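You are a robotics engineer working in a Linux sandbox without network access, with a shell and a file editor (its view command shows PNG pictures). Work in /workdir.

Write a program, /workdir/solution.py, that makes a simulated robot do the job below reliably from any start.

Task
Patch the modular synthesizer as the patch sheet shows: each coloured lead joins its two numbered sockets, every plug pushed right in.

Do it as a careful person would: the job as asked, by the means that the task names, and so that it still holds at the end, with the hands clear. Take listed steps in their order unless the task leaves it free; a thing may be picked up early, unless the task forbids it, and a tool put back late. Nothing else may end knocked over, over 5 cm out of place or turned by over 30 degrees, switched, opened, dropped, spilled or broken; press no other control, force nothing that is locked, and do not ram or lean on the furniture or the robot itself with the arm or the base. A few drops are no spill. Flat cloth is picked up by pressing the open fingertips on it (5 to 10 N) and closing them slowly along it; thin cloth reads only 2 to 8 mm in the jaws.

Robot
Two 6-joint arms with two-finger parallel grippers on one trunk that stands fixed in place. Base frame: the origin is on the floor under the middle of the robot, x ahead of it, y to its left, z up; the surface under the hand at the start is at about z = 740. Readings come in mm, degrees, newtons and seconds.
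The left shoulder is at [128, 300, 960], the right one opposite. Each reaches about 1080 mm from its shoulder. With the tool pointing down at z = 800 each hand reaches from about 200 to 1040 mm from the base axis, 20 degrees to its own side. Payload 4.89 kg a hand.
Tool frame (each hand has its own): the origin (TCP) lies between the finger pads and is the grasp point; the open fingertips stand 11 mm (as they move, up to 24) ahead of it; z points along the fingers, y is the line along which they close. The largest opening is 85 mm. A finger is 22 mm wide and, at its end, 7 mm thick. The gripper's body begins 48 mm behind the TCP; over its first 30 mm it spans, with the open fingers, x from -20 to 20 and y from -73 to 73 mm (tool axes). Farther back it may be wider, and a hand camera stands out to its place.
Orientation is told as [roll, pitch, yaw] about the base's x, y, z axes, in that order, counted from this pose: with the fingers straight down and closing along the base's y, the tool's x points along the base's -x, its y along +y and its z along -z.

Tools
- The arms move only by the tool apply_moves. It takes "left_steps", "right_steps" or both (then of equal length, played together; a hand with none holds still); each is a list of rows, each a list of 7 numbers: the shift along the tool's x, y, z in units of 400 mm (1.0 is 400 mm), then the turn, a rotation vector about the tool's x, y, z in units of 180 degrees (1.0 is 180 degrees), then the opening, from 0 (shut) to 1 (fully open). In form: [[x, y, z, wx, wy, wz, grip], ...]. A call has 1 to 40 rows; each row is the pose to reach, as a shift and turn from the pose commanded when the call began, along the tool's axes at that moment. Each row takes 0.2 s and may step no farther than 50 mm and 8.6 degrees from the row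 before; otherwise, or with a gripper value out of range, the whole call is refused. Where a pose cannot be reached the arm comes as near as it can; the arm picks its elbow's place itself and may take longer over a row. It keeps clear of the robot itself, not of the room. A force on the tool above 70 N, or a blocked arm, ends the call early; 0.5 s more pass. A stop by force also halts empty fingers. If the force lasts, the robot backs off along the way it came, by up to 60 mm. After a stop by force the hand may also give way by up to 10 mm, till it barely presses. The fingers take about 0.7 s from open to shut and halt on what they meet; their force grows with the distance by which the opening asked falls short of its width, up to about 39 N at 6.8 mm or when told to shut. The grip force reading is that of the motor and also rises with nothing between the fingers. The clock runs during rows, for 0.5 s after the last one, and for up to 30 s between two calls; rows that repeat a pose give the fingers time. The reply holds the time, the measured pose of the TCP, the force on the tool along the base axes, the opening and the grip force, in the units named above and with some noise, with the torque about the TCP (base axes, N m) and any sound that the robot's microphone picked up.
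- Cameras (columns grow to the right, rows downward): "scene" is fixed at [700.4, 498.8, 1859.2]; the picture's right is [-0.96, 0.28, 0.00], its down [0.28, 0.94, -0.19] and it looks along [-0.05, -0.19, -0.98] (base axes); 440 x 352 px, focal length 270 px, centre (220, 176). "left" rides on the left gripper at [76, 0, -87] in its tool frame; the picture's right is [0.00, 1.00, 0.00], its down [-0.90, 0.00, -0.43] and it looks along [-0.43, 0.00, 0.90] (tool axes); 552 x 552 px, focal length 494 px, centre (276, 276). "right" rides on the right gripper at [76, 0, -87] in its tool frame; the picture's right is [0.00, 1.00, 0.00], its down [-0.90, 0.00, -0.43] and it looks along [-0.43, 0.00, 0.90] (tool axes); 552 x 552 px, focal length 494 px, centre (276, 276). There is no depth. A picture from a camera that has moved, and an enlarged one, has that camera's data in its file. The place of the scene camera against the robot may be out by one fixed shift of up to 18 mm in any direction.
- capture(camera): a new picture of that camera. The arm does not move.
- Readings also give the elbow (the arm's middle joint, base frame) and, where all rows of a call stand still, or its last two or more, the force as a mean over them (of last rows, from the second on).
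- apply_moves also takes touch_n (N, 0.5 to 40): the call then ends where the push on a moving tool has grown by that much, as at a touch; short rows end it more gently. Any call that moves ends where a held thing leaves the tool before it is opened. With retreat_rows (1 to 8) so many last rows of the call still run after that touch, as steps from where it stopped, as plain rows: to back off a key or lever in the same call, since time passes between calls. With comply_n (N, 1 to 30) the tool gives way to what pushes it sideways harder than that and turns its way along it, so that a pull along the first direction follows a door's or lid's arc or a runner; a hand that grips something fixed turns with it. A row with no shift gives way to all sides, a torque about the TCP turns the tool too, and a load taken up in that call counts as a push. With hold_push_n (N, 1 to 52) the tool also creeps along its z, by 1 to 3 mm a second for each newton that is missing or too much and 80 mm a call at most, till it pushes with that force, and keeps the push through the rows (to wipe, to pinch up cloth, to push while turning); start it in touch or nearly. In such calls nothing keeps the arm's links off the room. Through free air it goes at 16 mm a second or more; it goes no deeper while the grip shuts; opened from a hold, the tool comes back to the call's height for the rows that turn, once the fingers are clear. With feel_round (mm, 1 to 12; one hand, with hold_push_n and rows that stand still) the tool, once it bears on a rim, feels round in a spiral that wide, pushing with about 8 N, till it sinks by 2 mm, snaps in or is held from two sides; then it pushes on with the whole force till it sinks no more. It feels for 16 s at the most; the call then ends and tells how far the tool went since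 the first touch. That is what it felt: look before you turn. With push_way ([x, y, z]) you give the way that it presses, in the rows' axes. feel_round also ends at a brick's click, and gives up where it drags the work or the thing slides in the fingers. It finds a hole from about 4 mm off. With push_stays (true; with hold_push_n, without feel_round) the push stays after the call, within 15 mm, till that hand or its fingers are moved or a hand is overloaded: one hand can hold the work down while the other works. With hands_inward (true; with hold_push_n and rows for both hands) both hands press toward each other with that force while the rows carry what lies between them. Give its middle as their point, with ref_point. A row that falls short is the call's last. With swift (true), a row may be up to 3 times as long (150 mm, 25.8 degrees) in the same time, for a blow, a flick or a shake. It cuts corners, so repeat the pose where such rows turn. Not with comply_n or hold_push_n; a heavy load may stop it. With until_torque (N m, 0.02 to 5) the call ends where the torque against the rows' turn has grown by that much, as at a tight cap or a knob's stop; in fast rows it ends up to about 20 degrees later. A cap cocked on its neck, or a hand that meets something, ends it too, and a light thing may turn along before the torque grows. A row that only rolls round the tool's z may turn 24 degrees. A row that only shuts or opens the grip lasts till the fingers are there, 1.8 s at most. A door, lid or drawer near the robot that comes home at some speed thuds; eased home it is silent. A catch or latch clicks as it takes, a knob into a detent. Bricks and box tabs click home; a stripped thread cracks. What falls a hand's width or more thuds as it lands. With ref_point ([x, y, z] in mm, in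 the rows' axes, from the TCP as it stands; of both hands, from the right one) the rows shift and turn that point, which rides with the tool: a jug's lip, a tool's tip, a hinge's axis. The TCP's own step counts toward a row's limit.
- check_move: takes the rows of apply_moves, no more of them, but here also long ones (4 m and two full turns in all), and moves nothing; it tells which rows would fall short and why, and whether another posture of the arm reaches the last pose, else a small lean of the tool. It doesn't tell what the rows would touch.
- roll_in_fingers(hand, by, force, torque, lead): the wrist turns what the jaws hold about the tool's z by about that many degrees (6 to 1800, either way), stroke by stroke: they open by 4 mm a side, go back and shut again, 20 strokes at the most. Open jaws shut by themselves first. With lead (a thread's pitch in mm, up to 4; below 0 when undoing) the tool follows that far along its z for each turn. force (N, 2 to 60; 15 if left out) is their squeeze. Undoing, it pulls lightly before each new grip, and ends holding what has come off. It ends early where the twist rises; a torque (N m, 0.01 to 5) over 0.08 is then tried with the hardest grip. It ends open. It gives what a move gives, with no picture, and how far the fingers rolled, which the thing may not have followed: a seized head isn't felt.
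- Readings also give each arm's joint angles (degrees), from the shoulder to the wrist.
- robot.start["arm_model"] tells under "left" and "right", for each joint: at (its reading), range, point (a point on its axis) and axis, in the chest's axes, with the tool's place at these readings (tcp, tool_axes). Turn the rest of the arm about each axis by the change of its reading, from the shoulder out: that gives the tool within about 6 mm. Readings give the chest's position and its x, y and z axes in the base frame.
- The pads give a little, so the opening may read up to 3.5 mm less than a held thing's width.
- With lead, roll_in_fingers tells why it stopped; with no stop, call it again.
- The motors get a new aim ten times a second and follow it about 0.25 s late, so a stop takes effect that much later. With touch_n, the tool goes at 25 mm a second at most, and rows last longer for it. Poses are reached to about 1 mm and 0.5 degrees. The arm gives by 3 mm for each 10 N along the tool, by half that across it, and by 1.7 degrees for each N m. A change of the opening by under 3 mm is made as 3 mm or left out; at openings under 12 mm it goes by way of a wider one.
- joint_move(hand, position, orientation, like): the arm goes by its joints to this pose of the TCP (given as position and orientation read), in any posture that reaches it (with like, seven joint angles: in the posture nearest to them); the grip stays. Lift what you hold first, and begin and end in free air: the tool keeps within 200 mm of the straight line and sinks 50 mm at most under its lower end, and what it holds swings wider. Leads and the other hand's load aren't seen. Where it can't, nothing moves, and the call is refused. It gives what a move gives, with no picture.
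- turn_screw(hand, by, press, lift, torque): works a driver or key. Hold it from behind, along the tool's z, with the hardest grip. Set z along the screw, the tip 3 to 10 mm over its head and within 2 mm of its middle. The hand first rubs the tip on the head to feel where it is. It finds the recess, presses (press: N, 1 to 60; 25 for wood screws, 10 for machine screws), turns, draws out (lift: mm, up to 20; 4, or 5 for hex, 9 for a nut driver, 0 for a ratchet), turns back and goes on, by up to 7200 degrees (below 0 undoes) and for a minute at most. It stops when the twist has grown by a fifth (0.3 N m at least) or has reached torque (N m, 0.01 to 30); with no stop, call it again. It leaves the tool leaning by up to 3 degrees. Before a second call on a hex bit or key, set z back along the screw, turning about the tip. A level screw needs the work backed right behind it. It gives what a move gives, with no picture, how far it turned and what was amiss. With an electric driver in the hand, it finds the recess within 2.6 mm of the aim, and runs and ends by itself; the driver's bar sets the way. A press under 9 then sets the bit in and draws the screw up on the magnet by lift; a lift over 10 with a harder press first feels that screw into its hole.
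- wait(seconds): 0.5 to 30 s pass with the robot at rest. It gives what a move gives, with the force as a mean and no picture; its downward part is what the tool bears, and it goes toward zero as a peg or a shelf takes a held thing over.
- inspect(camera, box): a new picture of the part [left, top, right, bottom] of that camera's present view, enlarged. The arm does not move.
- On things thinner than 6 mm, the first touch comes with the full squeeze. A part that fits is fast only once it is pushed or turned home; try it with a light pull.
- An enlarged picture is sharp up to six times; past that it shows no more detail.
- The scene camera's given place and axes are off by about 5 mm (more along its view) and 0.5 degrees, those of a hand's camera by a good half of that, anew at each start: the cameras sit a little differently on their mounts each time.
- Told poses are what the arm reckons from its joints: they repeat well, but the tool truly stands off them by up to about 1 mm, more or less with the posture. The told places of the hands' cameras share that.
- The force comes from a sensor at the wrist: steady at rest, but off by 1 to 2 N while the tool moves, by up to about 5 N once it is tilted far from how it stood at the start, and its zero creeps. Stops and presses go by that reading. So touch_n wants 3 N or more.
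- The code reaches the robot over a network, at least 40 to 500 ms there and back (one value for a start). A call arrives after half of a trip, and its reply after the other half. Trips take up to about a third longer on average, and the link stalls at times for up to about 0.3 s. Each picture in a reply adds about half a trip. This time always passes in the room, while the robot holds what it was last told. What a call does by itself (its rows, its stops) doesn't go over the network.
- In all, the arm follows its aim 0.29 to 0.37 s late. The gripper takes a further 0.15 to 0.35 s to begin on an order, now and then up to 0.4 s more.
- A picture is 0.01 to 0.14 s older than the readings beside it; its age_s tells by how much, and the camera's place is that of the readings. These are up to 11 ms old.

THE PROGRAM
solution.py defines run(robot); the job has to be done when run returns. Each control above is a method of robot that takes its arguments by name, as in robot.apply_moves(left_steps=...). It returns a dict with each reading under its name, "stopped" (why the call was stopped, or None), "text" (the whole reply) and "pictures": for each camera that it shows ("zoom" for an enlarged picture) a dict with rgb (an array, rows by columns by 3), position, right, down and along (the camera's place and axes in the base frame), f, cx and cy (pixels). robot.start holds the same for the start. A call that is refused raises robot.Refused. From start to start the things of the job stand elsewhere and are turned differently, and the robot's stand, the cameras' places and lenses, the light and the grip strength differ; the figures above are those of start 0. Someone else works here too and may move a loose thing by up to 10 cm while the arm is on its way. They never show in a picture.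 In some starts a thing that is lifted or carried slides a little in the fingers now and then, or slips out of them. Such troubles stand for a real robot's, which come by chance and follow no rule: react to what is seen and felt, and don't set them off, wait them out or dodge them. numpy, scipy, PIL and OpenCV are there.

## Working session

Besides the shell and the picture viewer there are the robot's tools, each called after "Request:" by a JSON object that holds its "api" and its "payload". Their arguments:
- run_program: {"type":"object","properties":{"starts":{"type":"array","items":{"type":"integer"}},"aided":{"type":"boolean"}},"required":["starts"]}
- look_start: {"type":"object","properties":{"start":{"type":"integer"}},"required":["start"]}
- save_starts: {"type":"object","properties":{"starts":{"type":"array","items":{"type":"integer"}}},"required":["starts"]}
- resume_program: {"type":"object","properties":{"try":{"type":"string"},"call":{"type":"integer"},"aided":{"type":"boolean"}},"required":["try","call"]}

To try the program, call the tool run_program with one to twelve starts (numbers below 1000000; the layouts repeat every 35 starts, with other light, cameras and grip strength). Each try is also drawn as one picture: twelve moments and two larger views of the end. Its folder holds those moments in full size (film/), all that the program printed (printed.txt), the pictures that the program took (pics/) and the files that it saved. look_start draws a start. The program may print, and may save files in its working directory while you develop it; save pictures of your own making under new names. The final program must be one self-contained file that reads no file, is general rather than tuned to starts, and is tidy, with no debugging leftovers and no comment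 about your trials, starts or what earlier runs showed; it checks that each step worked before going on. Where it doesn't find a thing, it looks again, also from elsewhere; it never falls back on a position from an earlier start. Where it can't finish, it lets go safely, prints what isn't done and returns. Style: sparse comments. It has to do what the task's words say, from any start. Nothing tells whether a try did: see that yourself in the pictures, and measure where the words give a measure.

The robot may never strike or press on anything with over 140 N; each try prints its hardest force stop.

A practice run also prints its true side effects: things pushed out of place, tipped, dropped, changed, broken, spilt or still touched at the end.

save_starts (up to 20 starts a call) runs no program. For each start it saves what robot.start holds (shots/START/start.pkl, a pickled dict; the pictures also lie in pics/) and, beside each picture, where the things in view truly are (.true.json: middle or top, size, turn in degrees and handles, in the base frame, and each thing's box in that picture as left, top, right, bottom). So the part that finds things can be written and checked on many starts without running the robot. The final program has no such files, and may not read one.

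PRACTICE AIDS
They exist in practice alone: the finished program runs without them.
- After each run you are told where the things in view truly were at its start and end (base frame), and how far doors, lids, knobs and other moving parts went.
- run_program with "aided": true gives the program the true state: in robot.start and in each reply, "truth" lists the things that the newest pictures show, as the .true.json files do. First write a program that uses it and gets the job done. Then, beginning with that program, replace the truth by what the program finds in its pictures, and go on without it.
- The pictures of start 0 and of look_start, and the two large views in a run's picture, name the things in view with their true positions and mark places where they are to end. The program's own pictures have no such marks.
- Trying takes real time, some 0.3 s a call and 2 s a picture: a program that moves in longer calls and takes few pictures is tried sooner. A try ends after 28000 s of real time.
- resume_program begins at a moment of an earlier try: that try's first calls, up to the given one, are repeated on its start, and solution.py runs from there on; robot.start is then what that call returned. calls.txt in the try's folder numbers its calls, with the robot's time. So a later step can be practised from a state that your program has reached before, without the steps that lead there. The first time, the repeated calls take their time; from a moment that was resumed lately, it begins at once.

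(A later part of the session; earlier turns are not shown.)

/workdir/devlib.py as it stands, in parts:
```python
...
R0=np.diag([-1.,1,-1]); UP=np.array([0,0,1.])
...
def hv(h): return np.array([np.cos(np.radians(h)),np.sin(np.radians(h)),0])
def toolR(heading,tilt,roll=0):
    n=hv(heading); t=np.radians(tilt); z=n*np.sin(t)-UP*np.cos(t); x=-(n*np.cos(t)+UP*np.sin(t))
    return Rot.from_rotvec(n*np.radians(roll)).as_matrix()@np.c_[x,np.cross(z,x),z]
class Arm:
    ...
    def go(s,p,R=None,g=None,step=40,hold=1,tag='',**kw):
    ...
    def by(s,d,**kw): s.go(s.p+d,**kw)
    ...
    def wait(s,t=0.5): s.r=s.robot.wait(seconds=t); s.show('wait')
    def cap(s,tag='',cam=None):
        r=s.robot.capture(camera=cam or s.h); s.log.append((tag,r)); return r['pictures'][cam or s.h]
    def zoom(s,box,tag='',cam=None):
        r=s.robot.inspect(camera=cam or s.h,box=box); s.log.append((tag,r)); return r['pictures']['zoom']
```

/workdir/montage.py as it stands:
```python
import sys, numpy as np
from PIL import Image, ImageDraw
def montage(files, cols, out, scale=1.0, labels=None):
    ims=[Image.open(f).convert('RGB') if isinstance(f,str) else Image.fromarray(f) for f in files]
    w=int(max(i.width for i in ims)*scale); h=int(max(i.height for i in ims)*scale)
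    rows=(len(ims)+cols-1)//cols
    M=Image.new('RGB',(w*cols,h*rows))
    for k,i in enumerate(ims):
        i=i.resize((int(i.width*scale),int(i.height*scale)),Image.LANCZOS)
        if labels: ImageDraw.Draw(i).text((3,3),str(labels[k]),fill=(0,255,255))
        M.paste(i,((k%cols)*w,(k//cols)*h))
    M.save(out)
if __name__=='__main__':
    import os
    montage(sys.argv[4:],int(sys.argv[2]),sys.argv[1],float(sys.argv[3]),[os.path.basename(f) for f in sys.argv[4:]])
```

Request:
{"api": "run_program", "payload": {"starts": [0], "aided": true}}

```text
start 0: the program ran to its end; ended at 49 s after 32 calls; force stops 0; side effects: none; picture: runs/006_start0/film.png
truly, at the start (base frame, mm): blue synthesizer lead middle [516.0, 213.0, 749.0]; blue synthesizer plug middle [623.0, 135.0, 753.0], turned -135.0 degrees; blue synthesizer plug middle [594.0, 106.0, 753.0], turned -135.0 degrees; red synthesizer lead middle [935.0, 624.0, 749.0]; red synthesizer plug middle [1041.0, 546.0, 753.0], turned -135.0 degrees; red synthesizer plug middle [1012.0, 517.0, 753.0], turned -135.0 degrees; purple synthesizer lead middle [458.0, 155.0, 749.0]; purple synthesizer plug middle [565.0, 77.0, 753.0], turned -135.0 degrees; purple synthesizer plug middle [536.0, 48.0, 753.0], turned -135.0 degrees; green synthesizer lead middle [877.0, 566.0, 749.0]; green synthesizer plug middle [983.0, 488.0, 753.0], turned -135.0 degrees; green synthesizer plug middle [954.0, 459.0, 753.0], turned -135.0 degrees; white synthesizer lead middle [400.0, 97.0, 749.0]; white synthesizer plug middle [507.0, 19.0, 753.0], turned -135.0 degrees; white synthesizer plug middle [478.0, -10.0, 753.0], turned -135.0 degrees; yellow synthesizer lead middle [819.0, 508.0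, 749.0]
truly, at the end (base frame, mm): blue synthesizer lead middle [516.0, 213.0, 749.0]; blue synthesizer plug middle [623.0, 135.0, 753.0], turned -135.0 degrees; blue synthesizer plug middle [594.0, 106.0, 753.0], turned -135.0 degrees; red synthesizer lead middle [935.0, 624.0, 749.0]; red synthesizer plug middle [1041.0, 546.0, 754.0], turned -135.0 degrees; red synthesizer plug middle [1012.0, 517.0, 754.0], turned -135.0 degrees; purple synthesizer lead middle [458.0, 155.0, 749.0]; purple synthesizer plug middle [565.0, 77.0, 753.0], turned -135.0 degrees; purple synthesizer plug middle [536.0, 48.0, 753.0], turned -135.0 degrees; green synthesizer lead middle [877.0, 566.0, 749.0]; green synthesizer plug middle [983.0, 488.0, 754.0], turned -135.0 degrees; green synthesizer plug middle [954.0, 459.0, 754.0], turned -135.0 degrees; white synthesizer lead middle [400.0, 97.0, 749.0]; white synthesizer plug middle [507.0, 19.0, 753.0], turned -135.0 degrees; white synthesizer plug middle [478.0, -10.0, 753.0], turned -135.0 degrees; yellow synthesizer lead middle [779.0, 393.0, 758.0]
] F [0.7, 0.0, 0.1] T [-0.03, 0.02, -0.08] gap 22.4 0.1 stopped in row 15 (left hand): the force on the tool changed by as much as was asked; the commanded pose now lies on the row's line, as far along as the tool got []
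wait 13.1 [883.9, 413.1, 772.3] [-0.1, -29.9, -44.9] F [0.6, 0.1, -0.4] T [-0.03, 0.04, -0.06] gap 22.4 0.1 None []
 14.4 [884.0, 413.4, 773.0] [-0.1, -29.9, -44.9] F [0.2, -0.3, -0.4] T [0.02, 0.01, -0.03] gap 22.4 0.0 None []
grip 16.7 [884.0, 413.4, 773.0] [-0.1, -29.9, -44.9] F [0.3, -0.5, -0.4] T [0.05, 0.02, -0.01] gap 14.8 38.9 None []
 18.9 [884.0, 413.2, 808.1] [-0.1, -29.9, -44.9] F [0.4, -0.3, -0.8] T [0.01, 0.02, -0.06] gap 14.8 38.9 None []
 22.2 [781.4, 309.5, 806.5] [0.1, -30.0, -44.9] F [0.4, -0.2, -0.5] T [0.04, 0.05, -0.06] gap 14.8 38.3 None []
 24.6 [807.2, 284.6, 807.7] [0.2, -30.3, -45.0] F [0.0, -0.2, -0.5] T [0.0, -0.03, -0.02] gap 14.8 38.8 None []
touch 27.8 [810.8, 280.6, 807.4] [0.2, -30.3, -45.0] F [-0.5, -0.4, -1.0] T [0.03, -0.02, -0.02] gap 14.8 38.8 stopped in row 9 (left hand): the force on the tool changed by as much as was asked; the commanded pose now lies on the row's line, as far along as the tool got []
wait 29.0 [810.9, 280.7, 807.3] [0.2, -30.3, -45.0] F [-0.3, -0.5, -0.9] T [0.02, -0.02, 0.0] gap 14.8 38.8 None []
feel 40.2 [838.8, 260.0, 810.1] [-0.2, -20.8, -45.0] F [-0.7, 1.2, 0.6] T [0.02, 0.04, 0.0] gap 14.8 38.4 stopped in row 3 (left hand): it sank and bears again, or is held from two sides; the commanded pose is now the measured one [('heard', 'snap')]
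grasp_force: 0.0
right_joint angles: [-2.1, -14.6, 0.0, 105.8, 91.3, 90.0, -2.1]
right_elbow: [-47.0, -409.0, 1371.0]
left joints allow a turn about the tool's z of: [130.0, -220.0]
the left tool went since the first touch: [27.8, -20.6, 2.3]
chest position: [-0.0, -0.1, 960.1]
chest axes: [[1.0, -0.0002, 0.0001], [0.0002, 1.0, -0.0001], [-0.0001, 0.0001, 1.0]]
heard: snap
stopped in row 3 (left hand): it sank and bears again, or is held from two sides; the commanded pose is now the measured one
wait 41.4 [838.9, 260.1, 810.1] [-0.3, -20.8, -45.0] F [-2.9, 1.5, 0.1] T [-0.01, 0.07, -0.06] gap 14.8 38.3 None []
grip 43.8 [839.0, 259.9, 809.3] [-0.3, -20.8, -45.0] F [0.0, 0.3, -0.5] T [-0.06, 0.0, -0.04] gap 22.4 0.1 None []
 46.2 [838.9, 260.2, 859.5] [-0.3, -20.8, -45.0] F [0.3, -0.2, -0.5] T [0.02, 0.02, -0.03] gap 22.4 0.1 None []
 48.2 [838.6, 259.6, 909.4] [0.1, -0.1, -45.0] F [0.5, 0.4, -0.2] T [-0.04, 0.05, -0.01] gap 22.4 0.1 None []
```

```bash
cd /workdir; d=$(ls -d runs/* | tail -1); cut -c1-260 $d/printed.txt; python3 montage.py view/a.png 5 0.68 $(ls $d/pics/*.png | sed -n 4,19p)
```

```text
 2.4 [449.5, -300.2, 1120.9] [0.1, -0.1, 0.1] F [-0.3, 0.5, 0.7] T [-0.08, -0.02, 0.0] gap 85.2 0.1 None []
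 6.5 [883.6, 412.7, 802.9] [-0.1, -29.9, -44.9] F [0.2, -0.1, -0.8] T [-0.03, -0.01, -0.04] gap 22.4 0.1 None []
 8.1 [883.9, 413.9, 782.7] [-0.1, -29.9, -44.8] F [0.0, -0.3, 0.2] T [0.04, 0.03, -0.02] gap 22.4 0.1 None []
touch 11.9 [883.9, 413.1, 772.3] [-0.1, -29.9, -44.9] F [0.7, 0.0, 0.1] T [-0.03, 0.02, -0.08] gap 22.4 0.1 stopped in row 15 (left hand): the force on the tool changed by as much as was asked; the commanded pose now lies on the row's line, as far along as the
wait 13.1 [883.9, 413.1, 772.3] [-0.1, -29.9, -44.9] F [0.6, 0.1, -0.4] T [-0.03, 0.04, -0.06] gap 22.4 0.1 None []
 14.4 [884.0, 413.4, 773.0] [-0.1, -29.9, -44.9] F [0.2, -0.3, -0.4] T [0.02, 0.01, -0.03] gap 22.4 0.0 None []
grip 16.7 [884.0, 413.4, 773.0] [-0.1, -29.9, -44.9] F [0.3, -0.5, -0.4] T [0.05, 0.02, -0.01] gap 14.8 38.9 None []
 18.9 [884.0, 413.2, 808.1] [-0.1, -29.9, -44.9] F [0.4, -0.3, -0.8] T [0.01, 0.02, -0.06] gap 14.8 38.9 None []
 22.2 [781.4, 309.5, 806.5] [0.1, -30.0, -44.9] F [0.4, -0.2, -0.5] T [0.04, 0.05, -0.06] gap 14.8 38.3 None []
 24.6 [807.2, 284.6, 807.7] [0.2, -30.3, -45.0] F [0.0, -0.2, -0.5] T [0.0, -0.03, -0.02] gap 14.8 38.8 None []
touch 27.8 [810.8, 280.6, 807.4] [0.2, -30.3, -45.0] F [-0.5, -0.4, -1.0] T [0.03, -0.02, -0.02] gap 14.8 38.8 stopped in row 9 (left hand): the force on the tool changed by as much as was asked; the commanded pose now lies on the row's line, as far along as t
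wait 29.0 [810.9, 280.7, 807.3] [0.2, -30.3, -45.0] F [-0.3, -0.5, -0.9] T [0.02, -0.02, 0.0] gap 14.8 38.8 None []
feel 40.2 [838.8, 260.0, 810.1] [-0.2, -20.8, -45.0] F [-0.7, 1.2, 0.6] T [0.02, 0.04, 0.0] gap 14.8 38.4 stopped in row 3 (left hand): it sank and bears again, or is held from two sides; the commanded pose is now the measured one [('heard', 'snap')]
grasp_force: 0.0
right_joint angles: [-2.1, -14.6, 0.0, 105.8, 91.3, 90.0, -2.1]
right_elbow: [-47.0, -409.0, 1371.0]
left joints allow a turn about the tool's z of: [130.0, -220.0]
the left tool went since the first touch: [27.8, -20.6, 2.3]
chest position: [-0.0, -0.1, 960.1]
chest axes: [[1.0, -0.0002, 0.0001], [0.0002, 1.0, -0.0001], [-0.0001, 0.0001, 1.0]]
heard: snap
stopped in row 3 (left hand): it sank and bears again, or is held from two sides; the commanded pose is now the measured one
wait 41.4 [838.9, 260.1, 810.1] [-0.3, -20.8, -45.0] F [-2.9, 1.5, 0.1] T [-0.01, 0.07, -0.06] gap 14.8 38.3 None []
grip 43.8 [839.0, 259.9, 809.3] [-0.3, -20.8, -45.0] F [0.0, 0.3, -0.5] T [-0.06, 0.0, -0.04] gap 22.4 0.1 None []
 46.2 [838.9, 260.2, 859.5] [-0.3, -20.8, -45.0] F [0.3, -0.2, -0.5] T [0.02, 0.02, -0.03] gap 22.4 0.1 None []
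 48.2 [838.6, 259.6, 909.4] [0.1, -0.1, -45.0] F [0.5, 0.4, -0.2] T [-0.04, 0.05, -0.01] gap 22.4 0.1 None []
```

View /workdir/view/a.png

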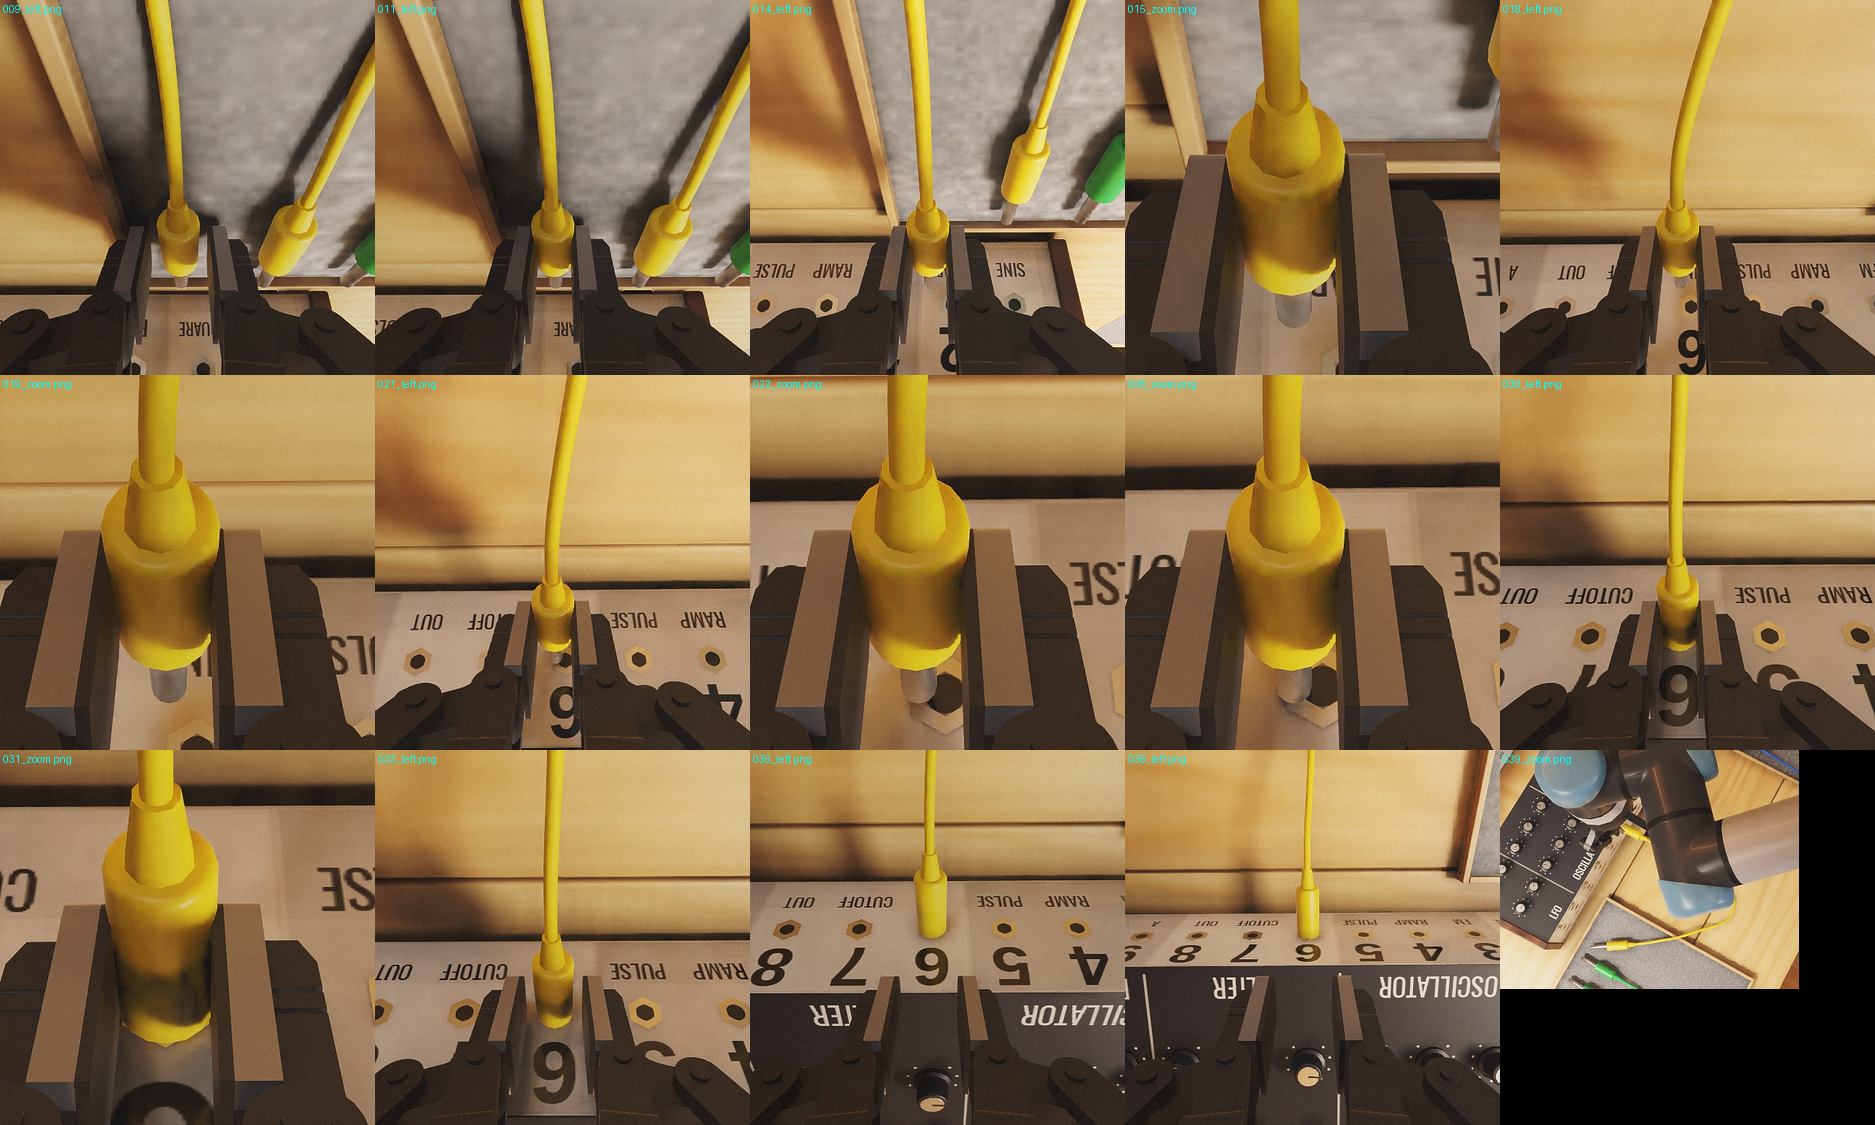

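```bash
cd /workdir; cat runs/006_start0/calls.txt | sed -n 14,24p | tr '\n' ';'; sed -i "s/r\['stopped'\],\[ (k,v).*/(r['stopped'] or '')[:70],r.get('heard',''))/" devlib.py; cat > exp4.py <<'E'
def run(robot):
    L=Arm(robot,'left'); L.g=0
    try:
        L.wait()
        nn=hv(-44.8); u=np.cross(nn,UP)
        P=np.array([810.8,280.6,807.4])-u*4.2+UP*0.7
        R=toolR(-44.8,30)
        for du,dz in [(2.5,0),(1.5,0),(0,2),(0,-2),(0,0)]:
            print('try',du,dz)
            L.go(P-nn*5+u*du+UP*dz,R); L.go(P-nn*5+u*du+UP*dz,R); L.zoom([176,250,376,450])
            print('off',(L.p-P)@u,(L.p-P)[2])
            L.by(nn*14,step=1,touch_n=8,tag='touch'); print('   depth',(L.p-P)@nn,'side',(L.p-P)@u,(L.p-P)[2]); L.zoom([176,250,376,450])
        for k in range(14):
            L.by(nn*2.5,step=1); print('   depth',(L.p-P)@nn,'side',(L.p-P)@u,(L.p-P)[2],'Fn',L.F@nn)
            if -L.F@nn>40: break
        L.zoom([176,250,376,450])
        for k in range(6):
            L.by(nn*4,step=1); print('   depth',(L.p-P)@nn,'side',(L.p-P)@u,(L.p-P)[2],'Fn',L.F@nn)
            if -L.F@nn>50: break
        L.zoom([176,250,376,450])
    finally:
        pickle.dump(L.log,open('log.pkl','wb'))
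E
cat devlib.py exp4.py > solution.py
```

```text
14 22.4 s capture;15 22.7 s inspect;16 24.6 s apply_moves;17 24.8 s capture;18 25.1 s inspect;19 27.8 s apply_moves;20 29.0 s wait;21 29.2 s inspect;22 40.2 s apply_moves;23 41.4 s wait;24 41.6 s capture;
```

Request:
{"api": "resume_program", "payload": {"try": "runs/006_start0", "call": 16}}

```text
start 0: the program ran to its end; ended at 95 s after 48 calls; force stops 0; side effects: modular is still touched; modular yellow b is still touched; picture: runs/007_start0/film.png
truly, at the start (base frame, mm): blue synthesizer lead middle [516.0, 213.0, 749.0]; blue synthesizer plug middle [623.0, 135.0, 753.0], turned -135.0 degrees; blue synthesizer plug middle [594.0, 106.0, 753.0], turned -135.0 degrees; red synthesizer lead middle [935.0, 624.0, 749.0]; red synthesizer plug middle [1041.0, 546.0, 753.0], turned -135.0 degrees; red synthesizer plug middle [1012.0, 517.0, 753.0], turned -135.0 degrees; purple synthesizer lead middle [458.0, 155.0, 749.0]; purple synthesizer plug middle [565.0, 77.0, 753.0], turned -135.0 degrees; purple synthesizer plug middle [536.0, 48.0, 753.0], turned -135.0 degrees; green synthesizer lead middle [877.0, 566.0, 749.0]; green synthesizer plug middle [983.0, 488.0, 753.0], turned -135.0 degrees; green synthesizer plug middle [954.0, 459.0, 753.0], turned -135.0 degrees; white synthesizer lead middle [400.0, 97.0, 749.0]; white synthesizer plug middle [507.0, 19.0, 753.0], turned -135.0 degrees; white synthesizer plug middle [478.0, -10.0, 753.0], turned -135.0 degrees; yellow synthesizer lead middle [819.0, 508.0, 749.0]
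truly, at the end (base frame, mm): blue synthesizer lead middle [516.0, 213.0, 749.0]; blue synthesizer plug middle [623.0, 135.0, 753.0], turned -135.0 degrees; blue synthesizer plug middle [594.0, 106.0, 753.0], turned -135.0 degrees; red synthesizer lead middle [935.0, 624.0, 749.0]; red synthesizer plug middle [1041.0, 546.0, 754.0], turned -135.0 degrees; red synthesizer plug middle [1012.0, 517.0, 754.0], turned -135.0 degrees; purple synthesizer lead middle [458.0, 155.0, 749.0]; purple synthesizer plug middle [565.0, 77.0, 753.0], turned -135.0 degrees; purple synthesizer plug middle [536.0, 48.0, 753.0], turned -135.0 degrees; green synthesizer lead middle [877.0, 566.0, 749.0]; green synthesizer plug middle [983.0, 488.0, 754.0], turned -135.0 degrees; green synthesizer plug middle [954.0, 459.0, 754.0], turned -135.0 degrees; white synthesizer lead middle [400.0, 97.0, 749.0]; white synthesizer plug middle [507.0, 19.0, 753.0], turned -135.0 degrees; white synthesizer plug middle [478.0, -10.0, 753.0], turned -135.0 degrees; yellow synthesizer lead middle [786.0, 373.0, 758.0]
09, -0.08] gap 14.8 38.7  
   depth 26.179575700600196 side -0.5169710765013171 -0.3000000000000682 Fn -9.403722415239828
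 73.6 [834.6, 263.6, 807.8] [0.0, -29.7, -44.8] F [-5.1, 7.7, 0.2] T [0.0, 0.15, -0.05] gap 14.8 39.0  snap
   depth 28.86656509895038 side -0.5075916760127568 -0.3000000000000682 Fn -9.044494173055936
 75.2 [835.7, 262.8, 807.9] [0.0, -29.6, -44.9] F [-7.1, 8.6, 0.3] T [0.15, 0.12, -0.01] gap 14.8 38.6  
   depth 30.210800277111456 side -0.7150327177435031 -0.20000000000004547 Fn -11.097806435096212
 76.9 [835.9, 262.8, 807.9] [-0.1, -29.1, -44.8] F [-14.2, 14.8, -0.2] T [0.26, 0.28, -0.09] gap 14.8 39.0  
   depth 30.35271442441871 side -0.8559595597361728 -0.20000000000004547 Fn -20.504490766279797
 78.6 [836.2, 262.8, 807.9] [-0.2, -28.7, -44.7] F [-20.3, 18.8, -0.4] T [0.32, 0.37, -0.1] gap 14.8 38.4  
   depth 30.565585645379716 side -1.0673498227252998 -0.20000000000004547 Fn -27.651409099006955
 80.2 [837.2, 262.1, 807.9] [-0.2, -28.5, -44.6] F [-24.0, 21.3, 0.9] T [0.4, 0.46, -0.07] gap 14.8 38.6  
   depth 31.768400328890745 side -1.2752845171133387 -0.20000000000004547 Fn -32.038406349101066
 81.9 [839.1, 260.8, 808.1] [-0.1, -28.5, -44.8] F [-21.8, 22.4, 0.3] T [0.39, 0.37, -0.14] gap 14.8 38.2  
   depth 34.0326092012628 side -1.6916475585466648 0.0 Fn -31.252448359680674
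 84.2 [841.0, 259.1, 808.6] [-0.2, -28.3, -44.8] F [-25.7, 25.5, 3.7] T [0.35, 0.4, -0.2] gap 14.8 39.3  
   depth 36.57867175762028 side -1.8241823053654025 0.5 Fn -36.20414028306025
 86.3 [846.0, 254.9, 808.3] [0.0, -29.1, -45.2] F [-17.2, 21.2, 2.1] T [0.33, 0.16, -0.23] gap 14.8 38.3  
   depth 43.08598912214999 side -2.367156261729974 0.1999999999999318 Fn -27.142861919656365
 88.3 [848.9, 252.0, 808.5] [0.0, -29.1, -45.1] F [-16.2, 19.0, 1.3] T [0.31, 0.06, -0.16] gap 14.8 39.5  
   depth 47.18718346700031 side -2.352840334668468 0.39999999999997726 Fn -24.883095921199935
 90.4 [852.1, 249.2, 808.3] [0.0, -29.0, -45.3] F [-15.7, 19.7, -0.4] T [0.37, 0.06, -0.26] gap 14.8 39.3  
   depth 51.43078561181528 side -2.620871744249737 0.1999999999999318 Fn -25.02155449990619
 92.5 [854.6, 246.5, 808.6] [0.1, -29.0, -45.4] F [-15.7, 20.7, -0.2] T [0.29, 0.28, -0.56] gap 14.8 39.1  
   depth 55.107224820058285 side -2.4666162805101264 0.5 Fn -25.726188709869785
 94.6 [857.5, 243.4, 808.7] [0.1, -29.0, -45.5] F [-17.5, 20.6, 0.2] T [0.25, 0.17, -0.55] gap 14.8 39.2  
   depth 59.34934600690132 side -2.3103862061413243 0.6000000000000227 Fn -26.932952614639166
```

```bash
cd /workdir; d=$(ls -d runs/* | tail -1); cut -c1-260 $d/printed.txt; python3 montage.py view/a.png 6 0.5 $(ls $d/pics/*zoom.png | tail -12)
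```

```text
wait 25.8 [807.3, 284.8, 807.9] [0.3, -30.3, -45.0] F [0.0, -0.1, -0.5] T [0.01, -0.03, -0.02] gap 14.8 39.0  
try 2.5 0
 27.1 [808.4, 284.6, 807.9] [0.0, -29.9, -44.9] F [-0.5, 0.1, -0.8] T [-0.05, -0.08, 0.01] gap 14.8 38.6  
 28.4 [808.6, 285.7, 807.5] [0.0, -29.9, -44.9] F [-0.7, -0.3, -0.7] T [-0.01, -0.12, 0.03] gap 14.8 38.9  
off 2.1313845055836147 -0.6000000000000227
touch 31.5 [813.3, 281.6, 808.3] [0.1, -29.8, -44.8] F [0.4, 2.2, -1.4] T [-0.06, -0.04, 0.04] gap 14.8 38.8 stopped in row 11 (left hand): the force on the tool changed by as muc 
   depth 1.0692926313777351 side 1.7288437385544797 0.1999999999999318
try 1.5 0
 33.1 [808.7, 285.4, 808.5] [-0.5, -30.1, -44.5] F [0.2, -0.6, -0.9] T [0.04, -0.03, -0.01] gap 14.8 38.9  
 34.3 [809.0, 286.3, 808.2] [0.3, -30.3, -44.9] F [0.3, -0.4, -0.6] T [0.04, 0.02, -0.04] gap 14.8 39.3  
off 1.423788379676264 0.10000000000002274
touch 38.5 [819.8, 277.7, 807.4] [0.6, -30.1, -44.7] F [1.0, 3.1, -2.0] T [0.01, -0.08, 0.13] gap 14.8 39.0  
   depth 8.429575837723164 side -0.08395275371642984 -0.7000000000000455
try 0 2
 40.0 [809.7, 286.1, 810.5] [-0.2, -30.0, -44.9] F [0.6, 0.1, -0.9] T [-0.04, 0.04, -0.07] gap 14.8 38.9  
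 41.3 [809.9, 287.0, 810.4] [-0.2, -29.9, -44.9] F [0.4, -0.3, -1.0] T [0.01, 0.0, -0.03] gap 14.8 38.8  
off 0.29291807513348855 2.2999999999999545
touch 45.5 [820.4, 277.4, 809.3] [-0.2, -29.8, -44.8] F [0.5, 2.0, -1.8] T [-0.02, -0.01, 0.03] gap 14.8 38.6  
   depth 9.06670854263418 side -0.293862058733638 1.1999999999999318
try 0 -2
 47.0 [810.1, 286.5, 807.3] [-0.2, -29.9, -44.9] F [-0.1, -0.4, -0.5] T [0.06, -0.02, 0.01] gap 14.8 38.4  
 48.3 [810.3, 287.6, 805.2] [0.0, -30.4, -45.0] F [0.0, -0.6, -0.7] T [0.05, -0.03, 0.0] gap 14.8 38.8  
off -0.4146780507738621 -2.8999999999999773
touch 51.3 [813.9, 283.3, 805.8] [0.0, -30.2, -45.0] F [-0.6, -0.5, -0.6] T [0.05, -0.09, 0.0] gap 14.8 38.9 stopped in row 10 (left hand): the force on the tool changed by as muc 
   depth 0.29715691636156105 side 0.09979296046422936 -2.300000000000068
try 0 0
 52.9 [810.2, 287.3, 808.1] [0.0, -30.1, -44.5] F [0.6, -0.4, -0.9] T [0.02, 0.03, -0.07] gap 14.8 38.3  
 54.2 [810.2, 287.1, 807.9] [0.0, -30.1, -44.5] F [0.6, -0.3, -0.9] T [-0.01, 0.04, -0.07] gap 14.8 39.3  
off 0.010570738490693673 -0.20000000000004547
touch 58.3 [820.4, 277.7, 807.8] [0.1, -30.2, -44.9] F [-0.1, 1.8, 0.2] T [-0.08, -0.16, 0.04] gap 14.8 38.4  
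   depth 8.855318279645092 side -0.5067332796946024 -0.3000000000000682
 60.3 [821.9, 276.1, 807.8] [0.1, -30.0, -44.9] F [-0.7, 3.3, -0.4] T [-0.08, -0.09, 0.03] gap 14.8 38.5  
   depth 11.047089120391602 side -0.42837141618158525 -0.3000000000000682 Fn -2.8219924084554266
 61.9 [823.5, 274.5, 807.9] [0.1, -30.0, -44.8] F [-0.7, 3.1, 0.5] T [0.02, 0.03, 0.03] gap 14.8 38.5  
   depth 13.309817034791818 side -0.42047297366490266 -0.20000000000004547 Fn -2.681065566462708
 63.6 [825.3, 272.7, 807.9] [0.0, -30.0, -44.9] F [-1.5, 2.7, 0.1] T [0.03, 0.0, 0.01] gap 14.8 38.8  
   depth 15.855385938492002 side -0.4115872258335945 -0.20000000000004547 Fn -2.966868471706487
 65.3 [826.5, 271.5, 808.1] [0.0, -30.0, -44.8] F [-2.1, 3.7, 0.7] T [0.01, -0.03, 0.01] gap 14.8 38.4  
   depth 17.552431874292164 side -0.4056633939461243 0.0 Fn -4.097245123591994
 66.9 [827.5, 270.6, 808.1] [-0.1, -29.8, -44.8] F [-5.5, 5.6, 1.1] T [0.0, 0.07, -0.06] gap 14.8 39.2  
   depth 18.896173399795906 side -0.47168394102686517 0.0 Fn -7.8485906267469945
 68.6 [828.4, 269.6, 808.2] [-0.1, -29.7, -44.8] F [-8.1, 8.3, 1.6] T [0.06, 0.07, -0.04] gap 14.8 38.9  
   depth 20.239421272642353 side -0.39628399345756393 0.10000000000002274 Fn -11.595986908643654
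 70.2 [830.8, 267.2, 807.7] [0.0, -29.8, -44.8] F [-5.6, 7.3, 0.9] T [0.02, 0.11, -0.04] gap 14.8 38.8  
   depth 23.633513144242638 side -0.3844363296825014 -0.39999999999997726 Fn -9.117425857338757
 71.9 [832.7, 265.5, 807.8] [0.0, -29.7, -44.9] F [-6.5, 6.8, 0.7] T [0.02, 0.09, -0.08] gap 14.8 38.7  
   depth 26.179575700600196 side -0.5169710765013171 -0.3000000000000682 Fn -9.403722415239828
 73.6 [834.6, 263.6, 807.8] [0.0, -29.7, -44.8] F [-5.1, 7.7, 0.2] T [0.0, 0.15, -0.05] gap 14.8 39.0  snap
   depth 28.86656509895038 side -0.5075916760127568 -0.3000000000000682 Fn -9.044494173055936
 75.2 [835.7, 262.8, 807.9] [0.0, -29.6, -44.9] F [-7.1, 8.6, 0.3] T [0.15, 0.12, -0.01] gap 14.8 38.6  
   depth 30.210800277111456 side -0.7150327177435031 -0.20000000000004547 Fn -11.097806435096212
 76.9 [835.9, 262.8, 807.9] [-0.1, -29.1, -44.8] F [-14.2, 14.8, -0.2] T [0.26, 0.28, -0.09] gap 14.8 39.0  
   depth 30.35271442441871 side -0.8559595597361728 -0.20000000000004547 Fn -20.504490766279797
 78.6 [836.2, 262.8, 807.9] [-0.2, -28.7, -44.7] F [-20.3, 18.8, -0.4] T [0.32, 0.37, -0.1] gap 14.8 38.4  
   depth 30.565585645379716 side -1.0673498227252998 -0.20000000000004547 Fn -27.651409099006955
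 80.2 [837.2, 262.1, 807.9] [-0.2, -28.5, -44.6] F [-24.0, 21.3, 0.9] T [0.4, 0.46, -0.07] gap 14.8 38.6  
   depth 31.768400328890745 side -1.2752845171133387 -0.20000000000004547 Fn -32.038406349101066
 81.9 [839.1, 260.8, 808.1] [-0.1, -28.5, -44.8] F [-21.8, 22.4, 0.3] T [0.39, 0.37, -0.14] gap 14.8 38.2  
   depth 34.0326092012628 side -1.6916475585466648 0.0 Fn -31.252448359680674
 84.2 [841.0, 259.1, 808.6] [-0.2, -28.3, -44.8] F [-25.7, 25.5, 3.7] T [0.35, 0.4, -0.2] gap 14.8 39.3  
   depth 36.57867175762028 side -1.8241823053654025 0.5 Fn -36.20414028306025
 86.3 [846.0, 254.9, 808.3] [0.0, -29.1, -45.2] F [-17.2, 21.2, 2.1] T [0.33, 0.16, -0.23] gap 14.8 38.3  
   depth 43.08598912214999 side -2.367156261729974 0.1999999999999318 Fn -27.142861919656365
 88.3 [848.9, 252.0, 808.5] [0.0, -29.1, -45.1] F [-16.2, 19.0, 1.3] T [0.31, 0.06, -0.16] gap 14.8 39.5  
   depth 47.18718346700031 side -2.352840334668468 0.39999999999997726 Fn -24.883095921199935
 90.4 [852.1, 249.2, 808.3] [0.0, -29.0, -45.3] F [-15.7, 19.7, -0.4] T [0.37, 0.06, -0.26] gap 14.8 39.3  
   depth 51.43078561181528 side -2.620871744249737 0.1999999999999318 Fn -25.02155449990619
 92.5 [854.6, 246.5, 808.6] [0.1, -29.0, -45.4] F [-15.7, 20.7, -0.2] T [0.29, 0.28, -0.56] gap 14.8 39.1  
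   depth 55.107224820058285 side -2.4666162805101264 0.5 Fn -25.726188709869785
 94.6 [857.5, 243.4, 808.7] [0.1, -29.0, -45.5] F [-17.5, 20.6, 0.2] T [0.25, 0.17, -0.55] gap 14.8 39.2  
   depth 59.34934600690132 side -2.3103862061413243 0.6000000000000227 Fn -26.932952614639166
```

View /workdir/view/a.png

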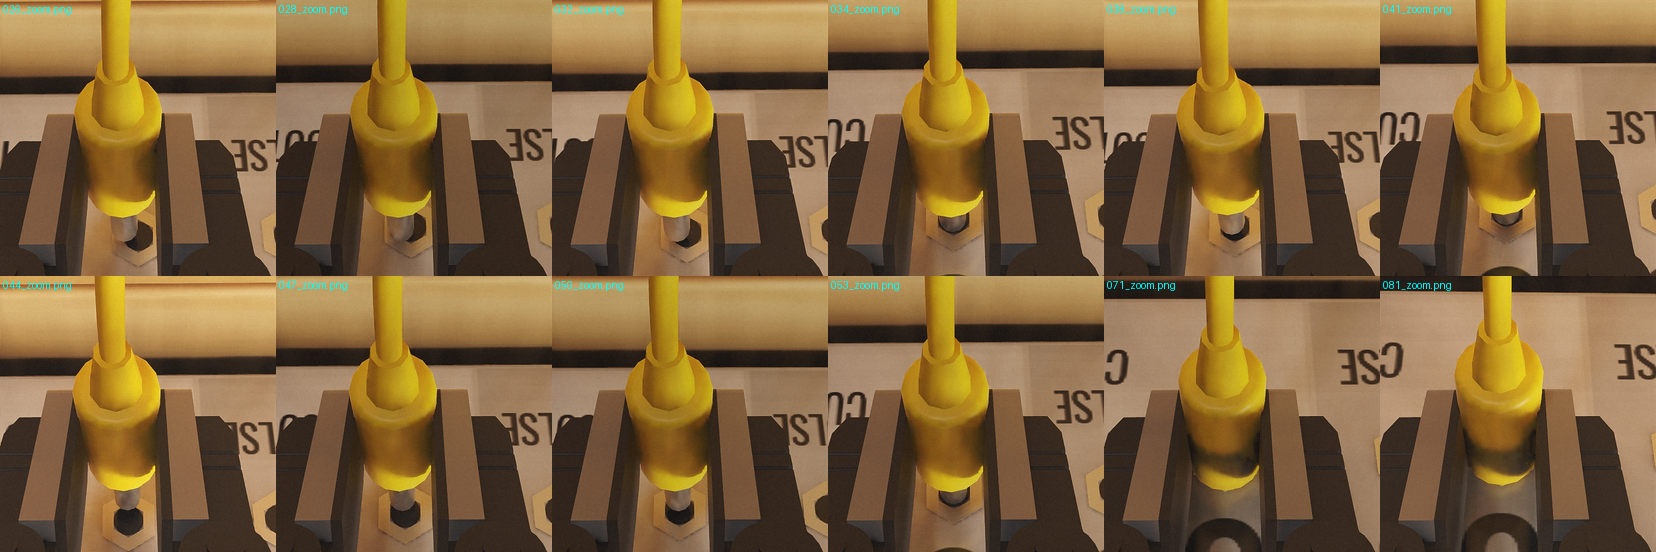

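```bash
cd /workdir; cat > exp5.py <<'E'
def run(robot):
    L=Arm(robot,'left'); Rr=Arm(robot,'right')
    try:
        Rr.go([420,-280,1121],R0)
        n=hv(-45); u=np.cross(n,UP); c=np.array([810,205,0.])
        p0=L.p
        L.go(p0,toolR(0,25)); L.cap('s0')
        L.go(p0,toolR(-45,25)); L.cap('s45')
        L.go(c-n*260+UP*1050,toolR(-45,40)); L.cap('sheet')
        L.go(c-n*260+UP*930,toolR(-45,30)); L.cap('wide')
        L.go(c-n*150+u*170+UP*880,toolR(-45,30)); L.cap('cal')
        L.go(c-n*150+u*170+UP*900,toolR(-5,10)); L.cap('cal')
        L.go(c-n*120+u*330+UP*930,toolR(-45,0)); L.cap('trayR')
        L.go(c-n*120+u*330+UP*870,toolR(-45,30)); L.cap('trayR30')
        L.go(c-n*110+UP*900,toolR(-45,0)); L.cap('cal')
        L.go(c-n*110+UP*860,toolR(-45,45)); L.cap('cal')
        L.go(c-n*150-u*170+UP*880,toolR(-45,30)); L.cap('cal')
        L.go(c-n*150-u*170+UP*900,toolR(-85,10)); L.cap('cal')
        L.go(c-n*140-u*270+UP*930,toolR(-45,15)); L.cap('trayL')
        L.go(c-n*120-u*270+UP*870,toolR(-45,30)); L.cap('trayL30')
        L.go(c-n*220+UP*850,toolR(-45,0),g=22/85); L.cap('fing')
    finally:
        pickle.dump(L.log,open('log.pkl','wb'))
E
cat devlib.py exp5.py > solution.py; sed -i 's/^        print(tag,r\[.time_s.\]/        if 0: print(tag,r["time_s"]/' solution.py
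```

```text
(no output)
```

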